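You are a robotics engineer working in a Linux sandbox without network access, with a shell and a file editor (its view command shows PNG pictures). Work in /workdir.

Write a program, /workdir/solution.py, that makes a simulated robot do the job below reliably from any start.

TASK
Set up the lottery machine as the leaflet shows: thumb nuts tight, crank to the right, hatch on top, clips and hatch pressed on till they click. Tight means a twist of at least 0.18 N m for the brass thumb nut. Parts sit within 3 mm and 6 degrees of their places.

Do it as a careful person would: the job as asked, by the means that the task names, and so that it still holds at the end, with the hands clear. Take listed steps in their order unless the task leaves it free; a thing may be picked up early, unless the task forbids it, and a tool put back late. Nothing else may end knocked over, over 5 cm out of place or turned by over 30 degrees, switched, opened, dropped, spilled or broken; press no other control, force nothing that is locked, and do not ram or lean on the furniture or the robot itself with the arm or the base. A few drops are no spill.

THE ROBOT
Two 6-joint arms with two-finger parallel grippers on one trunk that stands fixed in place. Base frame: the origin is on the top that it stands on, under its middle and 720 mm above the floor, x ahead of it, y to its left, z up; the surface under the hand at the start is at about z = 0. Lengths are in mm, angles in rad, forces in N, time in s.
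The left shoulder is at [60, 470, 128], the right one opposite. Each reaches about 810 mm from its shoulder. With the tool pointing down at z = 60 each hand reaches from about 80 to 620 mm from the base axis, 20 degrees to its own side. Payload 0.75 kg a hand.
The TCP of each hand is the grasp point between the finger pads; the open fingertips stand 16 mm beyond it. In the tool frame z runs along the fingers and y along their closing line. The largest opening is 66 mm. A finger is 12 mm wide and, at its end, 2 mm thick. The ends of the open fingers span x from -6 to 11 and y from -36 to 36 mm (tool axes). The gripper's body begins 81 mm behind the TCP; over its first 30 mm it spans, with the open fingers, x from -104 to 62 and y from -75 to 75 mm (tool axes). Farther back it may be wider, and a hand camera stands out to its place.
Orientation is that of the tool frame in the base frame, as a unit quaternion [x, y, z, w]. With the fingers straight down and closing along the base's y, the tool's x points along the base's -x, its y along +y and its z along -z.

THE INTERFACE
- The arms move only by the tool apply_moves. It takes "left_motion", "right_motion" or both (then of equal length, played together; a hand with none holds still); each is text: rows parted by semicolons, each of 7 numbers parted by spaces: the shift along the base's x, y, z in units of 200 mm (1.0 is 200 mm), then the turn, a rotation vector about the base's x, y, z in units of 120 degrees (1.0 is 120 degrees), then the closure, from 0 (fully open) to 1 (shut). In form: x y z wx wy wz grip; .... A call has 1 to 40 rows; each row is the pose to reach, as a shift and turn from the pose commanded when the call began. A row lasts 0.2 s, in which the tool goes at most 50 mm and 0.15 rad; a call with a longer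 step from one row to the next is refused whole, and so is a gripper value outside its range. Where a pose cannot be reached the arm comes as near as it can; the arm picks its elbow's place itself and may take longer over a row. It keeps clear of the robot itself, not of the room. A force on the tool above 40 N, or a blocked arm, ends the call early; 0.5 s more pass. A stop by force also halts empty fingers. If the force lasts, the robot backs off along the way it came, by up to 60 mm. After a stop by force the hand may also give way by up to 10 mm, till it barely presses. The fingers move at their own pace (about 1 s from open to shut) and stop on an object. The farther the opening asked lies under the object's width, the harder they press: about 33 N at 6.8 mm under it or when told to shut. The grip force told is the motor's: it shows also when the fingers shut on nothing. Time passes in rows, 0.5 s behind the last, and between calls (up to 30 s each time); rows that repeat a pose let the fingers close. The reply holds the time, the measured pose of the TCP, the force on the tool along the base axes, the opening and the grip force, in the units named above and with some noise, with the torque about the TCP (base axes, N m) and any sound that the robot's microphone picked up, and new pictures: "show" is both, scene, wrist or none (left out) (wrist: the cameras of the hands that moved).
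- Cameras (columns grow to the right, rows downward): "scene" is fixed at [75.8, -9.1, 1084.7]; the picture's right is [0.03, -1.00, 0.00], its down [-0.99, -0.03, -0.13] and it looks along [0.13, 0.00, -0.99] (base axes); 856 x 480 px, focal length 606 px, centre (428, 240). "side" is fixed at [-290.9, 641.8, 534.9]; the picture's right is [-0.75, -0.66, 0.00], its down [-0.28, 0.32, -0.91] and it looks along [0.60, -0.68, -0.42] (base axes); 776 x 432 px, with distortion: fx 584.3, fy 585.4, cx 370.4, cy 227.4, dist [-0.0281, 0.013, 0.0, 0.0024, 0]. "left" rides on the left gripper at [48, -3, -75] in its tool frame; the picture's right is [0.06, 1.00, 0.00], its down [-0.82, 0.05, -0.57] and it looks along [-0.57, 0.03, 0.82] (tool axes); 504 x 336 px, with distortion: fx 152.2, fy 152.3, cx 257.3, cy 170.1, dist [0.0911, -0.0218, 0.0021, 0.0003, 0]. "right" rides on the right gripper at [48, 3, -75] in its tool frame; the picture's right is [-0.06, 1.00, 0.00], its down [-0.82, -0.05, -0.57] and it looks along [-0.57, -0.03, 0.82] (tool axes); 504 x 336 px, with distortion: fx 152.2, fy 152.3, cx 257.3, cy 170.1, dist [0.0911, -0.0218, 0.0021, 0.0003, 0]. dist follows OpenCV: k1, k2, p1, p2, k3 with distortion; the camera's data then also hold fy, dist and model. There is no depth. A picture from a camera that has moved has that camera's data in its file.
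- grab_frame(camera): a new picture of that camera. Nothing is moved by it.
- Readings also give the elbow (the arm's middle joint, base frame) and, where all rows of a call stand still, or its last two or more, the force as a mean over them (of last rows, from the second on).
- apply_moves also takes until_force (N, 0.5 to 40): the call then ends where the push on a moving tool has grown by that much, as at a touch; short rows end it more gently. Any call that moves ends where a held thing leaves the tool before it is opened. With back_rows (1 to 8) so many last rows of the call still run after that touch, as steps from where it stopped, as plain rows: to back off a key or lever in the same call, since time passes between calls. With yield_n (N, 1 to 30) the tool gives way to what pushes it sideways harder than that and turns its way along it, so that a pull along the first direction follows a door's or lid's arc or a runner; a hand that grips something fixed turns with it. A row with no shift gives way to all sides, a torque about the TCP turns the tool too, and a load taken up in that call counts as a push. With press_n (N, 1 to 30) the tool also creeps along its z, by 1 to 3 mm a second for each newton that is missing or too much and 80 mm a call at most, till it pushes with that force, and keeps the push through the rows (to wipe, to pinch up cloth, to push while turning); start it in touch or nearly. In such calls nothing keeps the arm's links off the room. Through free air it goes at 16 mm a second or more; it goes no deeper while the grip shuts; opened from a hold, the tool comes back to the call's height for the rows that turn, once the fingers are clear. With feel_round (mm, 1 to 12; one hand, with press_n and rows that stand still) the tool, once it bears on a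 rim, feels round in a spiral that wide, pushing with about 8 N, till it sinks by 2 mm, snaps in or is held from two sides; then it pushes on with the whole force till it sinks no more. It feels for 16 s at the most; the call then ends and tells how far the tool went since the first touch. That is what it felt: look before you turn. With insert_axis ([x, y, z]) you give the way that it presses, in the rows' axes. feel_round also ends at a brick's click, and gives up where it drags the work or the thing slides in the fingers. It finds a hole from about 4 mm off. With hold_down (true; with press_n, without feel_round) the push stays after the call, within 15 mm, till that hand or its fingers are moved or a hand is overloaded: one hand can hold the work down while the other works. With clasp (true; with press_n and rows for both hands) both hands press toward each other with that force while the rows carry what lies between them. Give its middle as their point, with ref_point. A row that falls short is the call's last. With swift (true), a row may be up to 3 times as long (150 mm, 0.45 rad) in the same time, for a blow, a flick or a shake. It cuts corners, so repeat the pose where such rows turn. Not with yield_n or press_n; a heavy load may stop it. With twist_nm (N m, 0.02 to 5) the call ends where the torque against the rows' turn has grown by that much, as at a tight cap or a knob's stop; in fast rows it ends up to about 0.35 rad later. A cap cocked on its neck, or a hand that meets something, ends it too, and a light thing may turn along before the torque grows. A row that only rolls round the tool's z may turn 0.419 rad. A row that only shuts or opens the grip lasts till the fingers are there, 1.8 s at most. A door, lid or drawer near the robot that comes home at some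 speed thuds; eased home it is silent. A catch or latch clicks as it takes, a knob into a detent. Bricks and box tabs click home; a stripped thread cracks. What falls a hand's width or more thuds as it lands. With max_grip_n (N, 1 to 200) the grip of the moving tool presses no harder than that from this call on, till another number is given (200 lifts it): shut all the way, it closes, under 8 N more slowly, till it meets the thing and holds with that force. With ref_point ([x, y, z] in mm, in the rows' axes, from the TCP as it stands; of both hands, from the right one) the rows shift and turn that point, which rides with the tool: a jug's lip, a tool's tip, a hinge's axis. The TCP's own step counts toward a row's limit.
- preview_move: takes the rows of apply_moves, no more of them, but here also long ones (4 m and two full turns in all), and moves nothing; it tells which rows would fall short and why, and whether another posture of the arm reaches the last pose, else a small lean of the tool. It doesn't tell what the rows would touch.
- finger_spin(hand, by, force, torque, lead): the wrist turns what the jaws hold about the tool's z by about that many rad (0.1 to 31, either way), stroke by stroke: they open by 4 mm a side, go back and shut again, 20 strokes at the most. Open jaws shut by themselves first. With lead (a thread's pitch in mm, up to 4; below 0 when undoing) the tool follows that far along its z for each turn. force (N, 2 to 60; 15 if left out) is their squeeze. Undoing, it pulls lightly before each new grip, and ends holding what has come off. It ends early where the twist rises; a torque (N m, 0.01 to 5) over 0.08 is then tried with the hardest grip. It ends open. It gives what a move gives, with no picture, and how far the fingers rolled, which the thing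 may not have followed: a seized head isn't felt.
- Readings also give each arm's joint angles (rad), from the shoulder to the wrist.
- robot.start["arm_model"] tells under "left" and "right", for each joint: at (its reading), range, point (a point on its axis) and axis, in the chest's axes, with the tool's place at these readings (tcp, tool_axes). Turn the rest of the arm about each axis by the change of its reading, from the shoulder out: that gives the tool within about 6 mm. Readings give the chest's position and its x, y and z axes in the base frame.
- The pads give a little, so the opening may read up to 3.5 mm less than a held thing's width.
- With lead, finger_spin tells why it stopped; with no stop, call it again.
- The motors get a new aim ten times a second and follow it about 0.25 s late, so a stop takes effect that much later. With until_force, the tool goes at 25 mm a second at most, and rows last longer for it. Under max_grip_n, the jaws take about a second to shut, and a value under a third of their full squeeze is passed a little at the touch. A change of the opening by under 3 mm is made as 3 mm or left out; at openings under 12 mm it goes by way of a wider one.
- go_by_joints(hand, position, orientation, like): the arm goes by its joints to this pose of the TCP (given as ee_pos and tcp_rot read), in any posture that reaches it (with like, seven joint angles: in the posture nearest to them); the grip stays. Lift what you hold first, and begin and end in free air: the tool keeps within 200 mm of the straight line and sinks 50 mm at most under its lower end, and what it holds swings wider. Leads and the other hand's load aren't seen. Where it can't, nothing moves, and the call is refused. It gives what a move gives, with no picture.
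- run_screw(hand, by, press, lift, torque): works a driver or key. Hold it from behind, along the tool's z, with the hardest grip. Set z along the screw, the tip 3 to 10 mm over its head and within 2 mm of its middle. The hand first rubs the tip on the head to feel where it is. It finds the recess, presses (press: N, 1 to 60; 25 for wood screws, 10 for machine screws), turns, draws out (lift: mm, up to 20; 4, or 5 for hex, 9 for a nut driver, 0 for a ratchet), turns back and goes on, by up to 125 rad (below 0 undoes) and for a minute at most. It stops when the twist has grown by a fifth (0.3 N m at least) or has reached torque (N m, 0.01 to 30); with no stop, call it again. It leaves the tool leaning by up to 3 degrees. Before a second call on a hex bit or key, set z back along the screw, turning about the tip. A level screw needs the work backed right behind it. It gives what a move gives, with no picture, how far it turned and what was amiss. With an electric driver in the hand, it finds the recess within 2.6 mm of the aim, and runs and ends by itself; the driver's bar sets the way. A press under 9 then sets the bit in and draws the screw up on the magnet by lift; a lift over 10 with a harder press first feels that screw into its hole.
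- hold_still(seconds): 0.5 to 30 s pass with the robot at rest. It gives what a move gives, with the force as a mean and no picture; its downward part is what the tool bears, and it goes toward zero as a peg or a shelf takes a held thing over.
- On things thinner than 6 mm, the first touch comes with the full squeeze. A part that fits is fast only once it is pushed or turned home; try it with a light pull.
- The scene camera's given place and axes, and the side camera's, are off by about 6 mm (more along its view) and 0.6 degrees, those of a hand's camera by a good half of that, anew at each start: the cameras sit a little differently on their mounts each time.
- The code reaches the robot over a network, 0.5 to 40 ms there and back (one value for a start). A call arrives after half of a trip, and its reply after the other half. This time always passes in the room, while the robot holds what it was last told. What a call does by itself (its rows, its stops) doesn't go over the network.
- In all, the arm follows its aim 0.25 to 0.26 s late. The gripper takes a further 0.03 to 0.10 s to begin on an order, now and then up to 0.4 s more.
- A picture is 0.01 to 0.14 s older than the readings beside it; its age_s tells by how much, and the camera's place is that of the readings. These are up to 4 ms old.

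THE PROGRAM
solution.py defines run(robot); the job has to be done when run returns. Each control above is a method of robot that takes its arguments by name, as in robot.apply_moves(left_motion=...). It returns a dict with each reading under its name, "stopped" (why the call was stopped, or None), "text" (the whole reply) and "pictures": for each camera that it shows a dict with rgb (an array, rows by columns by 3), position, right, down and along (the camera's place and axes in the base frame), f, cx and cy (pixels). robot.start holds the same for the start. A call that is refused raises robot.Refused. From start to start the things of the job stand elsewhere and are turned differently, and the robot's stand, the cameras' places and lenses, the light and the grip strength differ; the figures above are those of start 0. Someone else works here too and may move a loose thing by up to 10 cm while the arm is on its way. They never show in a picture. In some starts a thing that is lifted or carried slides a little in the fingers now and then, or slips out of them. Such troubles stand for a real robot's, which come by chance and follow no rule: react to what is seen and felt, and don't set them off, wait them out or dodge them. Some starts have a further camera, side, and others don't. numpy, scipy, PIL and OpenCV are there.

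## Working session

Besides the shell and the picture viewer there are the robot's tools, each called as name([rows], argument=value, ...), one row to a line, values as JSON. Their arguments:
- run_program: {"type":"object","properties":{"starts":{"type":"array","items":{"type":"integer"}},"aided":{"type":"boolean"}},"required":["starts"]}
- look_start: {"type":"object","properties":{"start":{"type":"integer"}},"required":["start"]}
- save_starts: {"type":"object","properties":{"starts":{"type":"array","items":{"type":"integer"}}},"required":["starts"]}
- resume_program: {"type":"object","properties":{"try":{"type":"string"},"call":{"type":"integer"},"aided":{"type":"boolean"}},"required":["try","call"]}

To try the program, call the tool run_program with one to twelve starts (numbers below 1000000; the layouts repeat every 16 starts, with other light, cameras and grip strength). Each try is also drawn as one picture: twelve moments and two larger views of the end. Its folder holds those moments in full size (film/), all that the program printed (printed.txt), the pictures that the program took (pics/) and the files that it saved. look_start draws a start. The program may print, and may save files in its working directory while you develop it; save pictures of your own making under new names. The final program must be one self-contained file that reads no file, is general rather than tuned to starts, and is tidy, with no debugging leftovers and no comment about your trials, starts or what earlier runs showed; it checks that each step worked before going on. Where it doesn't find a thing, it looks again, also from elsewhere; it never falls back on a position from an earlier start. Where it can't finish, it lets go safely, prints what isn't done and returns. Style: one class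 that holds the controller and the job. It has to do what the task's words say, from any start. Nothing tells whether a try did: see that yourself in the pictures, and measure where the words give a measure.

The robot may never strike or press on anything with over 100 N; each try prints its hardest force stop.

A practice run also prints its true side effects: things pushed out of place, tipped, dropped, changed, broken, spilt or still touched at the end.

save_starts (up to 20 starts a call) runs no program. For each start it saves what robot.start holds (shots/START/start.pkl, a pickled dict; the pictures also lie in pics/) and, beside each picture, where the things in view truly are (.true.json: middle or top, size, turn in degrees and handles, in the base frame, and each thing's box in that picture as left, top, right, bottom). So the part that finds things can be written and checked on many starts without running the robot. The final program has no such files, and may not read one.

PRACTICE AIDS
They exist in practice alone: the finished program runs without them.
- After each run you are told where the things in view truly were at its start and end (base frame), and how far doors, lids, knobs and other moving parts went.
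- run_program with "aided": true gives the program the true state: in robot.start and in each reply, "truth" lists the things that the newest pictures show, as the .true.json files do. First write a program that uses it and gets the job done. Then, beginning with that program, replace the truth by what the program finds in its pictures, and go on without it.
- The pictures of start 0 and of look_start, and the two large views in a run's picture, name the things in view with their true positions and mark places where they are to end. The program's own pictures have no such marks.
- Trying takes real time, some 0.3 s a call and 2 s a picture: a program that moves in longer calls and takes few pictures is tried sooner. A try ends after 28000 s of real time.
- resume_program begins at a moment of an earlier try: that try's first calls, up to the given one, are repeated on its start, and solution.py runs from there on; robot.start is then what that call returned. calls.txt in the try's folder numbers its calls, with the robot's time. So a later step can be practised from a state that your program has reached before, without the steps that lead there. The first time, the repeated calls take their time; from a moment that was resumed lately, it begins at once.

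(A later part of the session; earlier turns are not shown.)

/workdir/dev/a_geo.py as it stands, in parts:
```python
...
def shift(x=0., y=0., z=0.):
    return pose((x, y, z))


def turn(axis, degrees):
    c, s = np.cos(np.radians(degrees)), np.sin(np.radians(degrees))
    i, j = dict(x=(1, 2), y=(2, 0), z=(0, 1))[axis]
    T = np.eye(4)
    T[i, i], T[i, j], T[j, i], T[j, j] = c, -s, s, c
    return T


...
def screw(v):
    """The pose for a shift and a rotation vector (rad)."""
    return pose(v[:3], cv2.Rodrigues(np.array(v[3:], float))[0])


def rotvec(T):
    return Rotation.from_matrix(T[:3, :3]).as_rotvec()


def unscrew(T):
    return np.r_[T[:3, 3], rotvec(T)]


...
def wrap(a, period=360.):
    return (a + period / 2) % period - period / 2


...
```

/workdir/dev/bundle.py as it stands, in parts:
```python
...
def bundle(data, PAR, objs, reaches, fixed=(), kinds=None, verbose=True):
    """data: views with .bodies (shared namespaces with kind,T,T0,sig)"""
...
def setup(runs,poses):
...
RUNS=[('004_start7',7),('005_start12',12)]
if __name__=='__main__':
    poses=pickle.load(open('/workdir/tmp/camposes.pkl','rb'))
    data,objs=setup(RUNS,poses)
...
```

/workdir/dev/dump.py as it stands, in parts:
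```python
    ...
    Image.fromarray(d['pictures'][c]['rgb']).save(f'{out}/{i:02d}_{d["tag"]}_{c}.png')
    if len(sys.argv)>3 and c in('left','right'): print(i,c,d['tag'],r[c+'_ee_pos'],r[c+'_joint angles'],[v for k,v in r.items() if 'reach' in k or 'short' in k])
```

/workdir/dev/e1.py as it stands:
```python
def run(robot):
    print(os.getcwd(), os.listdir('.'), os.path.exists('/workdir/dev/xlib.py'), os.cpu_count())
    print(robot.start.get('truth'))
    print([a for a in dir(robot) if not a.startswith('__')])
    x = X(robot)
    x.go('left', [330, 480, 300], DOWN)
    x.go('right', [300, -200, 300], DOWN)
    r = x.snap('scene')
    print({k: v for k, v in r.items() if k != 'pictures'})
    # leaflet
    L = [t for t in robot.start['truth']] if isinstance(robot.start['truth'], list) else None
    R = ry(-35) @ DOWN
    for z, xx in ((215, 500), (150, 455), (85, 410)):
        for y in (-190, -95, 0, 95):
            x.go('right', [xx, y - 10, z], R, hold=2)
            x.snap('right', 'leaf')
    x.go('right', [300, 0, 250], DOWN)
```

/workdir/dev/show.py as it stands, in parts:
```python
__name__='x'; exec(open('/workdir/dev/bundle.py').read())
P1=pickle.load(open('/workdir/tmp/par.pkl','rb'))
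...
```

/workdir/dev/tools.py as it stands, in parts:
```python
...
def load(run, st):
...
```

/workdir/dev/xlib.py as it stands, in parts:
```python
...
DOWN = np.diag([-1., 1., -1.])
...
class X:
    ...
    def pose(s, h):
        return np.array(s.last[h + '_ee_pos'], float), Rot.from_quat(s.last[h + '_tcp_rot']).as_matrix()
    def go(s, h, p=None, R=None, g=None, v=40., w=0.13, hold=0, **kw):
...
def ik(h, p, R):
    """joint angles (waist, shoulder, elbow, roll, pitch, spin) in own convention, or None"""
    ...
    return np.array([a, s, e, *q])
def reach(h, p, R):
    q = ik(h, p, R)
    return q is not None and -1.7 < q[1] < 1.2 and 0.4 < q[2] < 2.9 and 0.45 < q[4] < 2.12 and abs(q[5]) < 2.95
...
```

View /workdir/tmp/m.png

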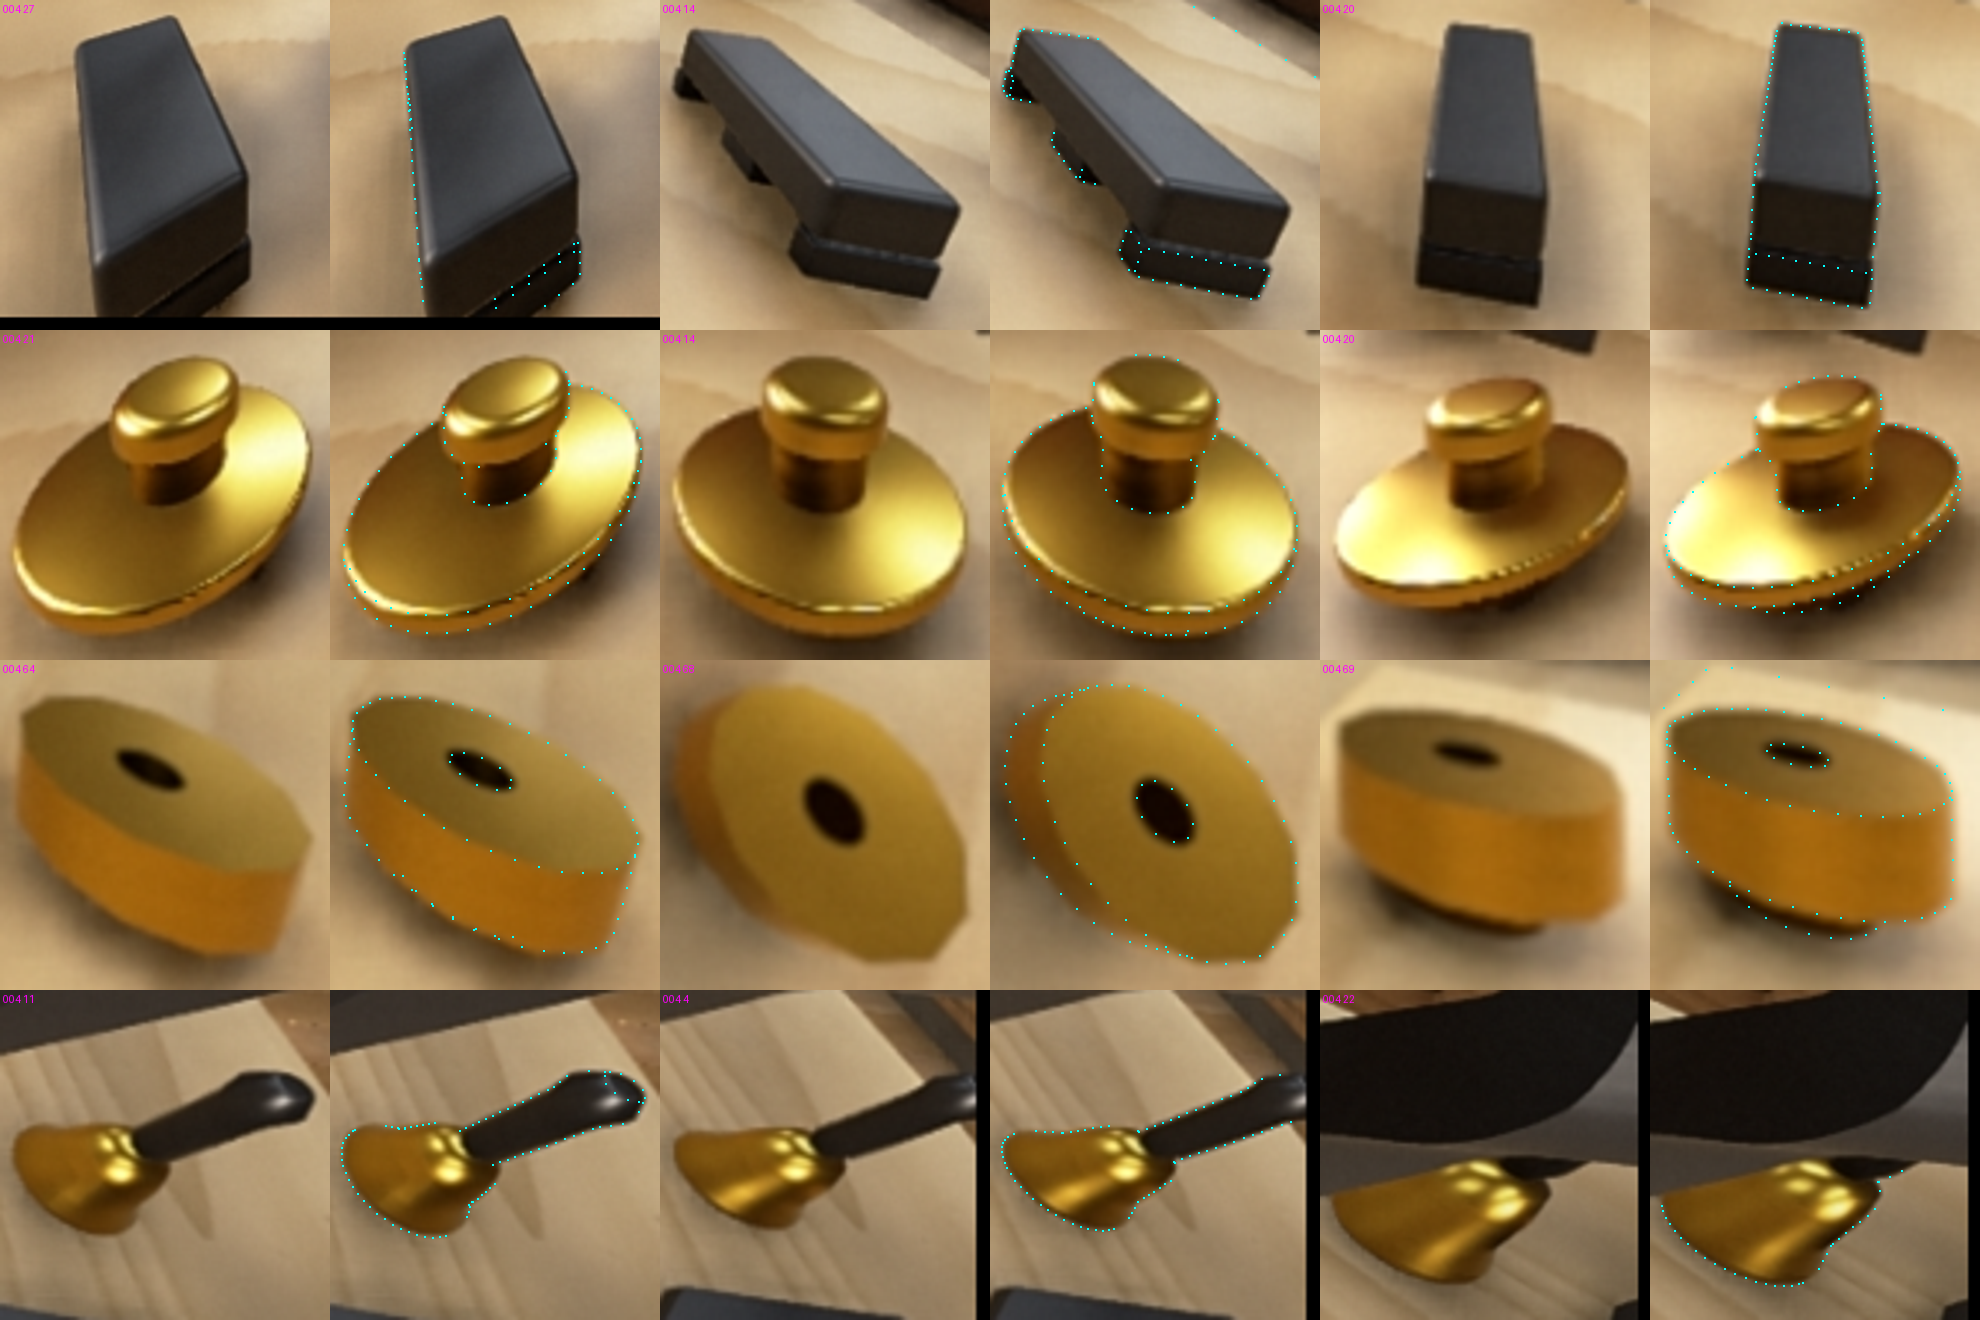

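```bash
cd /workdir/dev; cat > reg.py <<'EOF'
__name__='x'; exec(open('/workdir/dev/bundle.py').read())
from scipy.optimize import least_squares
poses=pickle.load(open('/workdir/tmp/camposes.pkl','rb'))
data,objs=setup(RUNS,poses)
def frames(h,q):
    T=shift(60,470 if h=='left' else -470,128); out=[]
    for k,(ax,L) in enumerate((('z',0),('y',305.85),('y',0),('z',300),('y',0),('z',199.75))):
        T=T@turn(ax,np.degrees(q[k])); out.append((T[:3,3].copy(),T[:3,'xyz'.index(ax)].copy())); T=T@shift(z=L)
    return T,out
def myq(h,r):
    q=np.array(r[h+'_joint angles'],float); m=-1 if h=='left' else 1
    return np.array([m*q[0],q[1]+.196,q[3]-.196+np.pi/2*0,m*q[4],q[5],m*q[6]])
v=data[0]; r=v.reading; print(r['left_joint angles'],r['left_ee_pos'],r['left_tcp_rot'])
exec(open('/workdir/dev/xlib.py').read().split('def reach')[0].split('class X')[0]); exec('def ik'+open('/workdir/dev/xlib.py').read().split('def ik')[1].split('def reach')[0])
for v in data[::25]:
    h=v.hand; r=v.reading; T=pose(r[h+'_ee_pos'],Rotation.from_quat(r[h+'_tcp_rot']).as_matrix())
    q=ik(h,T[:3,3],T[:3,:3]); F,_=frames(h,q); print(h,q,r[h+'_joint angles'],unscrew(inv(F)@T), unscrew(inv(T)@v.given))
EOF
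python3 reg.py
```

```text
[0.23, -0.152, 0.0, 1.862, -0.01, 1.431, 1.016] [363.0, 401.3, 192.3] [-0.382, 0.924, 0.004, 0.004]
left [-0.23  0.04  1.67  0.01  1.43 -1.02] [0.23, -0.152, 0.0, 1.862, -0.01, 1.431, 1.016] [-0. -0.  0. -0. -0.  0.] [ 47.86  -2.   -75.21  -0.49  -0.46   1.46]
left [-1.5   0.09  2.21  0.88  1.   -2.07] [1.499, -0.103, 0.0, 2.407, -0.88, 1.002, 2.063] [ 0.  0.  0. -0. -0.  0.] [ 47.9   -2.31 -75.84  -0.49  -0.46   1.46]
right [ 0.71  0.46  1.13  0.02  1.57 -1.65] [0.714, 0.265, 0.0, 1.326, 0.019, 1.569, -1.648] [0. 0. 0. 0. 0. 0.] [ 46.81   1.44 -74.59  -0.47  -0.5    1.57]
right [ 1.29 -0.49  2.54 -0.08  0.31  0.08] [1.292, -0.681, 0.0, 2.735, 3.061, -0.307, -3.063] [ 0.  0. -0.  0.  0.  0.] [ 46.69   3.29 -73.19  -0.47  -0.5    1.57]
left [-1.21  0.22  2.09  0.8   0.07 -0.84] [1.206, 0.023, 0.0, 2.288, -0.766, 0.068, 0.803] [ 0.  0. -0. -0.  0.  0.] [ 46.81  -2.23 -74.94  -0.49  -0.46   1.46]
```

```bash
cd /workdir/dev; cat > reg.py <<'EOF'
__name__='x'; exec(open('/workdir/dev/bundle.py').read())
from scipy.optimize import least_squares
exec(open('/workdir/dev/xlib.py').read().split('class X')[0]); exec('def ik'+open('/workdir/dev/xlib.py').read().split('def ik')[1].split('def reach')[0])
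def frames(h,q):
    T=shift(60,470 if h=='left' else -470,128); out=[]
    for k,(ax,L) in enumerate((('z',0),('y',305.85),('y',0),('z',300),('y',0),('z',199.75))):
        T=T@turn(ax,np.degrees(q[k])); out.append((T[:3,3].copy(),T[:3,'xyz'.index(ax)].copy())); T=T@shift(z=L)
    return T,out
def torques(h,q):
    T,ax=frames(h,q)
    m=[(1,(ax[1][0]+ax[2][0]*3)/4,.8),(2,(ax[2][0]+ax[4][0])/2,.75),(4,put(T,(0,0,-165)),.12),(5,put(T,(-12,0,-105)),.55)]
    return np.array([sum(np.cross(c-ax[j][0],(0,0,-9.81*w))@ax[j][1] for k,c,w in m if k>=j)/1000 for j in range(6)])
def prep(v):
    h=v.hand; r=v.reading; v.R=pose(r[h+'_ee_pos'],Rotation.from_quat(r[h+'_tcp_rot']).as_matrix())
    v.q=ik(h,v.R[:3,3],v.R[:3,:3]); m=-1 if h=='left' else 1; j=r[h+'_joint angles']
    if abs(wrap(v.q[3]-m*j[4],2*np.pi))>1.5: v.q[3:]=v.q[3]+np.pi,-v.q[4],v.q[5]+np.pi
    v.tau=torques(h,v.q); v.M=pose((48,-3 if h=='left' else 3,-75),(inv(v.R)@v.given)[:3,:3])
def model(v,x):
    q=v.q+x[:6]+x[18:24]*v.tau+x[24:30]*np.tanh(v.tau/.03)
    return screw(x[6:12])@frames(v.hand,q)[0]@v.M@screw(x[12:18])
def regress(vs,sig,show=False):
    def res(z):
        x=z*sig; out=[]
        for v in vs:
            e=unscrew(inv(model(v,x))@v.T); out.append(e/[.5,.5,.5,.003,.003,.003])
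        return np.r_[np.concatenate(out),z]
    s=least_squares(res,np.zeros(len(sig)),loss='soft_l1',f_scale=2); x=s.x*sig
    E=np.array([np.r_[v.T[:3,3]-model(v,x)[:3,3],np.degrees(rotvec(v.T@inv(model(v,x))))] for v in vs])
    print(' joints',np.degrees(x[:6]),'base',x[6:9],np.degrees(x[9:12]),'mount',x[12:15],np.degrees(x[15:18]),'\n  sag deg/Nm',np.degrees(x[18:24]),'lash',np.degrees(x[24:30]),'\n  rms',E.std(0))
    if show:
        for v,e in zip(vs,E): print('   ',v.n,e,v.q,v.tau)
    return x
d=np.radians
if True:
  poses=pickle.load(open('/workdir/tmp/camposes.pkl','rb'))
  data,objs=setup(RUNS,poses)
  for v in data: prep(v)
  for run,h in sorted({(v.run,v.hand) for v in data}):
    vs=[v for v in data if v.run==run and v.hand==h]; print(run,h,len(vs))
    base=np.r_[[d(3)]*6,3,3,3,d(.3),d(.3),1e-9,4,4,4,[d(.5)]*3]
    regress(vs,np.r_[base,[1e-9]*12])
    regress(vs,np.r_[base,1e-9,d(.5),d(.5),d(2),d(2),d(2),[1e-9]*6])
    regress(vs,np.r_[base,1e-9,d(.5),d(.5),d(2),d(2),d(2),1e-9,[d(.5)]*5],len(sys.argv)>1 and h=='left')
EOF
python3 reg.py 1
```

```text
004_start7 left 34
 joints [ 0.82  0.01  0.2  -2.51  1.5  -2.26] base [6.44 1.93 0.15] [-0.13 -0.2   0.  ] mount [-0.34 -1.18  2.06] [ 0.01  0.04 -0.04] 
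  sag deg/Nm [-0.  0.  0. -0. -0.  0.] lash [-0.  0.  0. -0.  0.  0.] 
  rms [0.43 0.38 0.42 0.13 0.13 0.07]
 joints [ 0.81 -0.03  0.27 -2.5   1.54 -2.27] base [ 6.14  2.02 -0.41] [-0.1  -0.12 -0.  ] mount [-0.32 -1.08  1.81] [ 0.05  0.05 -0.03] 
  sag deg/Nm [ 0.   -0.01 -0.04 -0.35 -0.31 -0.02] lash [-0. -0.  0. -0.  0.  0.] 
  rms [0.43 0.39 0.4  0.13 0.13 0.06]
 joints [ 0.81 -0.05  0.22 -2.5   1.53 -2.27] base [ 6.22  2.   -0.31] [-0.11 -0.13  0.  ] mount [-0.33 -1.1   1.84] [ 0.05  0.05 -0.04] 
  sag deg/Nm [-0.   -0.02 -0.02 -0.25 -0.3  -0.02] lash [-0.    0.06  0.01 -0.01  0.02 -0.05] 
  rms [0.43 0.39 0.4  0.13 0.13 0.06]
    1 [-0.96 -0.73  0.26  0.3  -0.21 -0.22] [-0.23  0.04  1.67  0.01  1.43 -1.02] [ 0.    3.34  3.08 -0.06  0.04  0.  ]
    2 [ 0.07  0.71 -0.13 -0.06 -0.01  0.01] [-0.23  0.04  1.67  0.    1.42 -0.24] [ 0.    3.37  3.11 -0.02  0.06  0.  ]
    3 [ 0.16  0.19  0.17  0.05  0.09 -0.01] [-0.23  0.04  1.67 -0.01  1.43  0.55] [ 0.    3.37  3.1   0.04  0.05 -0.  ]
    4 [ 0.02  0.05  0.45  0.04 -0.11  0.01] [-0.23  0.04  1.67 -0.02  1.43  1.34] [ 0.    3.32  3.05  0.07  0.01 -0.  ]
    5 [ 0.12 -0.2   0.67  0.08 -0.01 -0.06] [-0.23  0.05  1.67 -0.01  1.44  2.12] [ 0.    3.29  2.99  0.06 -0.05 -0.  ]
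    6 [-0.58 -0.18  1.15  0.17 -0.36 -0.13] [ 0.19  0.6   1.11 -0.42  2.03  2.46] [ 0.    6.13  2.7   0.23 -0.33 -0.  ]
    7 [ 0.2   0.35 -0.4  -0.13  0.15  0.02] [ 0.47  0.19  1.69 -0.62  1.64  2.12] [ 0.    3.89  2.73  0.35 -0.22 -0.  ]
    8 [-0.72  0.77 -0.6  -0.16 -0.04  0.03] [ 0.56 -0.42  2.21 -0.73  1.27  1.54] [ 0.    0.62  3.09  0.39  0.01 -0.  ]
    9 [-0.05  0.57 -0.33 -0.28  0.04 -0.01] [-0.75 -0.69  2.34  0.55  1.02 -0.93] [ 0.   -0.51  3.36 -0.28  0.24  0.  ]
    10 [ 0.41 -0.46  0.19  0.21  0.19 -0.  ] [-1.02 -0.05  1.94  0.69  1.49 -1.94] [ 0.    2.52  2.82 -0.38 -0.16  0.  ]
    11 [ 0.08  0.32 -0.41 -0.17 -0.04 -0.02] [-0.54 -0.28  2.04 -0.02  1.37  1.03] [ 0.    1.38  3.05  0.06  0.04 -0.  ]
    12 [ 0.15  0.39  0.76 -0.03  0.12  0.05] [-0.57 -0.29  2.06 -0.01  1.37  0.22] [ 0.    1.36  3.08  0.02  0.06 -0.  ]
    13 [-0.75  0.01 -0.03 -0.01 -0.11  0.04] [-0.59 -0.22  2.14  0.01  1.22 -0.59] [ 0.    1.64  2.95 -0.04  0.06  0.  ]
    14 [ 0.29  0.4   0.14 -0.14  0.04 -0.03] [-1.25 -0.32  2.63  0.97  0.85 -1.93] [ 0.    0.52  2.4  -0.29 -0.14 -0.  ]
    15 [ 0.08 -0.4  -0.04 -0.11  0.03  0.02] [-0.18 -0.68  2.75 -0.72  0.6   1.12] [ 0.   -0.78  3.02  0.2   0.17 -0.  ]
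    16 [-0.03 -0.07 -0.17 -0.03 -0.03  0.02] [-0.84  0.04  2.1  -0.02  1.01  1.52] [ 0.    2.83  2.61  0.06  0.   -0.  ]
    17 [-0.55  0.07 -0.69 -0.17 -0.12  0.03] [-0.83  0.07  2.09 -0.01  0.99  0.76] [ 0.    3.02  2.61  0.04  0.04 -0.  ]
    18 [ 0.76 -0.8   0.59  0.14  0.3   0.1 ] [-0.81 -0.11  1.95 -0.    1.31 -0.01] [ 0.    2.34  3.03 -0.    0.06 -0.  ]
    19 [-0.32 -0.    0.43  0.09 -0.    0.03] [-0.8  -0.04  2.    0.02  1.18 -0.81] [ 0.    2.64  2.9  -0.05  0.05  0.  ]
    20 [ 0.1   0.29  0.17 -0.07  0.02 -0.03] [-1.39 -0.07  2.42  0.94  0.91 -2.04] [ 0.    1.85  2.26 -0.29 -0.19  0.  ]
    21 [-0.24 -0.13 -0.28  0.09 -0.09 -0.11] [-0.83 -0.55  2.67  0.09  0.32 -0.12] [ 0.   -0.12  3.03 -0.01  0.4   0.  ]
    22 [-0.26  0.07 -0.41 -0.1  -0.07 -0.03] [-0.95  0.15  1.9  -0.02  1.09  1.41] [ 0.    3.66  2.73  0.06  0.01 -0.  ]
    23 [-0.2   0.17 -0.15 -0.09 -0.07 -0.02] [-0.95  0.25  1.92 -0.01  0.97  0.63] [ 0.    4.1   2.6   0.04  0.05 -0.  ]
    24 [-0.03 -0.37  0.03  0.06  0.07  0.04] [-0.93  0.18  1.9  -0.    1.07 -0.14] [ 0.    3.84  2.73 -0.01  0.05  0.  ]
    25 [-0.08 -0.26 -0.23  0.06  0.04  0.05] [-0.92  0.18  1.9   0.02  1.08 -0.92] [ 0.    3.79  2.72 -0.05  0.03  0.  ]
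    26 [ 0.2   0.26  0.   -0.09 -0.05  0.01] [-1.5   0.09  2.21  0.88  1.   -2.07] [ 0.    2.87  2.31 -0.3  -0.19  0.  ]
    27 [ 0.11 -0.3  -0.17 -0.16  0.03 -0.06] [-1.06 -0.09  2.49  1.27  0.18 -1.48] [ 0.    1.93  2.45 -0.07  0.04 -0.  ]
    28 [ 0.4  -0.47  0.14  0.07  0.05 -0.03] [-0.59  0.33  1.35 -0.02  1.49  1.75] [ 0.    5.    3.03  0.07 -0.02 -0.  ]
    29 [-0.41  0.49  0.15 -0.04 -0.1   0.07] [-0.6   0.32  1.37 -0.02  1.46  0.98] [ 0.    4.99  3.08  0.06  0.03 -0.  ]
    30 [ 0.87 -0.52 -0.3   0.14  0.16 -0.06] [-0.62  0.3   1.4  -0.01  1.45  0.17] [ 0.    4.91  3.11  0.01  0.06 -0.  ]
    31 [ 0.47 -0.46 -0.47  0.1   0.08  0.05] [-0.64  0.3   1.39  0.01  1.46 -0.64] [ 0.    4.9   3.1  -0.04  0.04  0.  ]
    32 [ 0.97 -0.15  0.09  0.04  0.3  -0.02] [-0.65  0.32  1.36  0.02  1.48 -1.44] [ 0.    4.98  3.05 -0.07 -0.    0.  ]
    33 [-0.14 -0.04  0.05  0.12  0.02 -0.09] [-1.11  0.47  1.52  0.67  1.46 -2.08] [ 0.    5.41  2.68 -0.35 -0.2   0.  ]
    34 [ 0.09  0.09 -0.12 -0.06 -0.04 -0.06] [-1.18 -0.05  2.08  0.81  0.99 -1.61] [ 0.    2.58  2.9  -0.34 -0.02  0.  ]
004_start7 right 54
 joints [-0.04 -0.01  0.03  0.09  0.    0.06] base [ 0.39 -0.83  0.11] [-0.    0.03  0.  ] mount [-0.47 -1.72 -2.8 ] [0.14 0.04 0.02] 
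  sag deg/Nm [ 0. -0.  0.  0.  0. -0.] lash [-0. -0. -0. -0.  0.  0.] 
  rms [0.61 0.48 0.58 0.14 0.17 0.13]
 joints [-0.04 -0.09  0.32  0.08  0.    0.06] base [ 0.33 -0.73 -0.21] [-0.    0.05 -0.  ] mount [-0.53 -1.69 -2.97] [0.19 0.04 0.02] 
  sag deg/Nm [-0.    0.01 -0.11 -0.3  -0.01  0.09] lash [ 0. -0. -0. -0.  0.  0.] 
  rms [0.59 0.47 0.53 0.14 0.18 0.14]
 joints [-0.04 -0.08  0.31  0.08 -0.    0.07] base [ 0.34 -0.74 -0.2 ] [-0.    0.05  0.  ] mount [-0.53 -1.73 -2.99] [0.21 0.03 0.02] 
  sag deg/Nm [ 0.    0.01 -0.1  -0.27  0.02  0.04] lash [-0.   -0.02  0.01 -0.02 -0.02  0.09] 
  rms [0.59 0.48 0.53 0.14 0.18 0.14]
005_start12 left 25
 joints [-1.07  0.2   0.62  3.38  2.5  -0.45] base [11.56 -2.13  0.44] [ 0.23 -0.26 -0.  ] mount [ 3.82 -3.02 -1.95] [-0.12  0.01 -0.07] 
  sag deg/Nm [-0.  0. -0. -0.  0. -0.] lash [ 0. -0.  0. -0. -0.  0.] 
  rms [0.58 0.57 0.61 0.12 0.24 0.17]
 joints [-1.06  0.29  0.34  3.45  2.49 -0.45] base [11.38 -2.52  1.46] [ 0.17 -0.25 -0.  ] mount [ 3.83 -3.1  -1.75] [-0.17 -0.02 -0.1 ] 
  sag deg/Nm [ 0.   -0.01  0.12  0.65 -0.62  0.13] lash [-0. -0.  0.  0.  0.  0.] 
  rms [0.62 0.52 0.63 0.1  0.23 0.15]
 joints [-1.08  0.31  0.43  3.51  2.54 -0.48] base [11.16 -2.38  1.  ] [ 0.19 -0.17  0.  ] mount [ 3.88 -3.25 -2.02] [-0.05 -0.01 -0.09] 
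  sag deg/Nm [-0.    0.    0.06  0.68 -0.37  0.06] lash [-0.   -0.12  0.01 -0.12 -0.12  0.14] 
  rms [0.62 0.51 0.62 0.09 0.23 0.12]
    0 [-0.16 -0.46  0.41 -0.06 -0.03  0.1 ] [-0.9   0.96  0.77 -0.54  1.4   1.53] [ 0.    8.03  3.05  0.33 -0.01 -0.  ]
    1 [-0.56 -0.08 -0.44 -0.11 -0.16 -0.07] [-1.    0.64  1.34 -0.42  0.78  0.81] [ 0.    6.69  3.09  0.17  0.22 -0.  ]
    2 [ 0.47  0.08 -0.05  0.14  0.21 -0.05] [-1.24  0.59  1.39  0.35  0.72 -0.66] [ 0.    6.49  3.11 -0.14  0.26  0.  ]
    3 [ 0.58  0.14 -0.04 -0.05 -0.14 -0.02] [-1.37  0.88  0.9   0.55  1.31 -1.5 ] [ 0.    7.73  3.06 -0.32  0.01  0.  ]
    4 [ 0.16 -0.44  0.33  0.08 -0.1   0.01] [-1.01  0.83  0.92 -0.02  1.4   0.56] [ 0.    7.56  3.07  0.04  0.05 -0.  ]
    5 [-0.79 -0.81 -0.2  -0.03 -0.14 -0.05] [-1.    0.78  0.9  -0.    1.49 -0.21] [ 0.    7.38  3.1  -0.01  0.05  0.  ]
    6 [ 0.17 -0.45 -0.04  0.12  0.02  0.05] [-1.    0.78  0.88  0.01  1.51 -1.  ] [ 0.    7.35  3.09 -0.06  0.02  0.  ]
    7 [ 0.15 -0.13 -0.08  0.08 -0.06  0.05] [-1.19  0.69  1.19 -0.02  1.29  1.16] [ 0.    6.8   2.94  0.07  0.01 -0.  ]
    8 [ 0.28 -0.43  0.25  0.06 -0.01 -0.02] [-1.19  0.69  1.18 -0.01  1.29  0.4 ] [ 0.    6.85  3.    0.03  0.05 -0.  ]
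    9 [ 0.21 -0.5   0.08 -0.03  0.03  0.02] [-1.17  0.69  1.18  0.    1.28 -0.38] [ 0.    6.85  3.   -0.02  0.06  0.  ]
    10 [ 0.42 -0.34 -0.29 -0.04 -0.03 -0.01] [-1.16  0.68  1.2   0.02  1.28 -1.15] [ 0.    6.77  2.94 -0.07  0.02  0.  ]
    11 [ 0.36 -0.4  -0.29 -0.13  0.08  0.06] [-1.4   0.27  2.02  1.21  0.46 -1.64] [ 0.    4.3   2.66 -0.19 -0.03  0.  ]
    12 [ 0.07  0.09 -2.46  0.13 -0.69 -0.37] [-1.21  0.22  2.09  0.8   0.07 -0.84] [ 0.    4.02  2.7  -0.02  0.29  0.  ]
    13 [-0.06  0.12 -0.21 -0.07  0.02  0.07] [-1.23  1.02  0.54 -0.02  1.59  0.34] [ 0.    8.3   3.13  0.03  0.05 -0.  ]
    14 [ 0.14 -0.28  0.1  -0.03  0.09  0.13] [-1.23  1.03  0.55 -0.    1.57 -0.44] [ 0.    8.31  3.13 -0.03  0.05  0.  ]
    15 [ 0.26 -0.2   0.14  0.09  0.09 -0.07] [-1.23  1.01  0.6   0.02  1.55 -1.23] [ 0.    8.21  3.08 -0.07  0.01  0.  ]
    16 [-0.43  0.58  0.69  0.1   0.21  0.4 ] [-0.98  0.28  1.89 -1.01  0.51  1.38] [ 0.    4.59  2.89  0.21  0.07 -0.  ]
    17 [-1.48  0.05  0.29  0.1  -0.51 -0.03] [-1.09  0.46  1.63 -0.83  0.48  1.12] [ 0.    5.73  3.06  0.18  0.18 -0.  ]
    18 [ 1.18  0.4   0.49 -0.14  0.46  0.03] [-0.87 -0.3   2.08 -0.02  1.38  1.49] [ 0.    1.23  3.    0.08 -0.01 -0.  ]
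    19 [ 0.82  0.66  0.88  0.13  0.45 -0.13] [-0.85 -0.31  2.09 -0.02  1.36  0.73] [ 0.    1.22  3.05  0.05  0.05 -0.  ]
    20 [-1.27  0.68 -0.42  0.01 -0.05  0.05] [-0.85 -0.32  2.09 -0.01  1.35 -0.06] [ 0.    1.2   3.08  0.    0.07 -0.  ]
    21 [-1.09  1.49 -0.96 -0.18 -0.07 -0.03] [-0.86 -0.32  2.1   0.01  1.35 -0.87] [ 0.    1.16  3.06 -0.05  0.05 -0.  ]
    22 [-0.34  0.6   0.31  0.01  0.16 -0.08] [-2.07 -0.3   2.39  0.68  1.51 -2.29] [ 0.    0.69  2.46 -0.34 -0.28 -0.  ]
    23 [-0.39  0.2   0.22  0.    0.03  0.07] [-2.15 -0.68  2.6   0.79  1.44 -1.95] [ 0.   -0.98  2.81 -0.41 -0.16 -0.  ]
    24 [ 0.03  0.7  -0.1   0.02 -0.06  0.07] [-2.16 -0.68  2.6   0.8   1.44 -1.96] [ 0.   -0.98  2.81 -0.41 -0.16 -0.  ]
```

```bash
cd /workdir/dev; cat > e4.py <<'EOF'
def fk(h,q):
    p=np.array([60,470. if h=='left' else -470,128]); R=np.eye(3)
    for k,(ax,L) in enumerate((('z',0),('y',305.85),('y',0),('z',300),('y',0),('z',199.75))):
        R=R@Rot.from_euler(ax,q[k]).as_matrix(); p=p+R[:,2]*L
    return p,R
def run(robot):
    import io,contextlib
    x=X(robot); log=[]
    def rec(h,tag):
        r=x.last
        log.append(dict(h=h,tag=tag,t=r['time_s'],qc=ik(h,*x.cmd[h]),qr=ik(h,*x.pose(h)),j=r[h+'_joint angles'],F=r[h+'_contact_force'],M=r[h+'_moment'],mean=r.get(h+'_mean force')))
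    with contextlib.redirect_stdout(io.StringIO()):
      for h,p in (('right',(330,-140,230)),('left',(330,200,230))):
        x.go(h,p,DOWN,hold=1); rec(h,'arrive')
        for k in range(3): x.last=robot.hold_still(seconds=3); rec(h,'hold')
        q0=ik(h,*x.cmd[h]); st=np.array([.003,.003,.003,.006,.005,.008])
        for k in list(range(1,9))+list(range(7,-9,-1))+list(range(-7,5)):
            x.go(h,*fk(h,q0+st*k),hold=2); rec(h,'stair')
        for k in range(4): x.last=robot.hold_still(seconds=10); rec(h,'hold')
        x.go(h,(330,np.sign(p[1])*400,280),DOWN)
    pickle.dump(log,open('log.pkl','wb'))
EOF
cat xlib.py e4.py > ../solution.py
```

```text
(no output)
```

run_program(starts=[0])

```text
start 0: the program ran to its end; ended at 192 s after 90 calls; force stops 0; side effects: none; picture: runs/006_start0/film.png
truly, at the start (base frame, mm): lottery plinth middle [291.0, -60.0, 23.0], turned -93.0 degrees; drum upright middle [380.0, 138.0, 71.0], turned 90.0 degrees; drum upright middle [380.0, -278.0, 71.0], turned -90.0 degrees; red lottery drum middle [362.0, 299.0, 78.0], turned -90.0 degrees; green ball dish middle [253.0, -286.0, 19.0], turned -85.0 degrees; prize sign middle [385.0, -400.0, 78.0], turned -90.0 degrees; brass hand bell middle [186.0, 322.0, 51.0], turned 81.0 degrees; brass thumb nut middle [245.0, 120.0, 17.0], turned -90.0 degrees; black axle clip middle [245.0, 180.0, 18.0], turned -90.0 degrees; brass thumb nut middle [185.0, -253.0, 17.0], turned -35.0 degrees; black axle clip middle [200.0, -385.0, 18.0], turned -90.0 degrees; gold drum hatch middle [240.0, 250.0, 22.0], turned -90.0 degrees; large lottery parts board middle [320.0, 255.0, 4.0], turned -90.0 degrees; lottery machine leaflet middle [571.0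, -92.0, 133.0], turned -94.0 degrees; small lottery parts board middle [295.0, -325.0, 15.0], turned -90.0 degrees
truly, at the end (base frame, mm): lottery plinth middle [291.0, -60.0, 23.0], turned -93.0 degrees; drum upright middle [380.0, 138.0, 71.0], turned 90.0 degrees; drum upright middle [380.0, -278.0, 71.0], turned -90.0 degrees; red lottery drum middle [362.0, 299.0, 78.0], turned -90.0 degrees; green ball dish middle [253.0, -286.0, 19.0], turned -85.0 degrees; prize sign middle [385.0, -400.0, 78.0], turned -90.0 degrees; brass hand bell middle [186.0, 322.0, 51.0], turned 81.0 degrees; brass thumb nut middle [245.0, 120.0, 17.0], turned -90.0 degrees; black axle clip middle [245.0, 180.0, 18.0], turned -90.0 degrees; brass thumb nut middle [185.0, -253.0, 17.0], turned -35.0 degrees; black axle clip middle [200.0, -385.0, 18.0], turned -90.0 degrees; gold drum hatch middle [240.0, 250.0, 22.0], turned -90.0 degrees; small lottery parts board middle [295.0, -325.0, 15.0], turned -90.0 degrees; large lottery parts board middle [320.0, 255.0, 4.0], turned -90.0 degrees; lottery machine leaflet middle [571.0, -92.0, 133.0], turned -94.0 degrees
```

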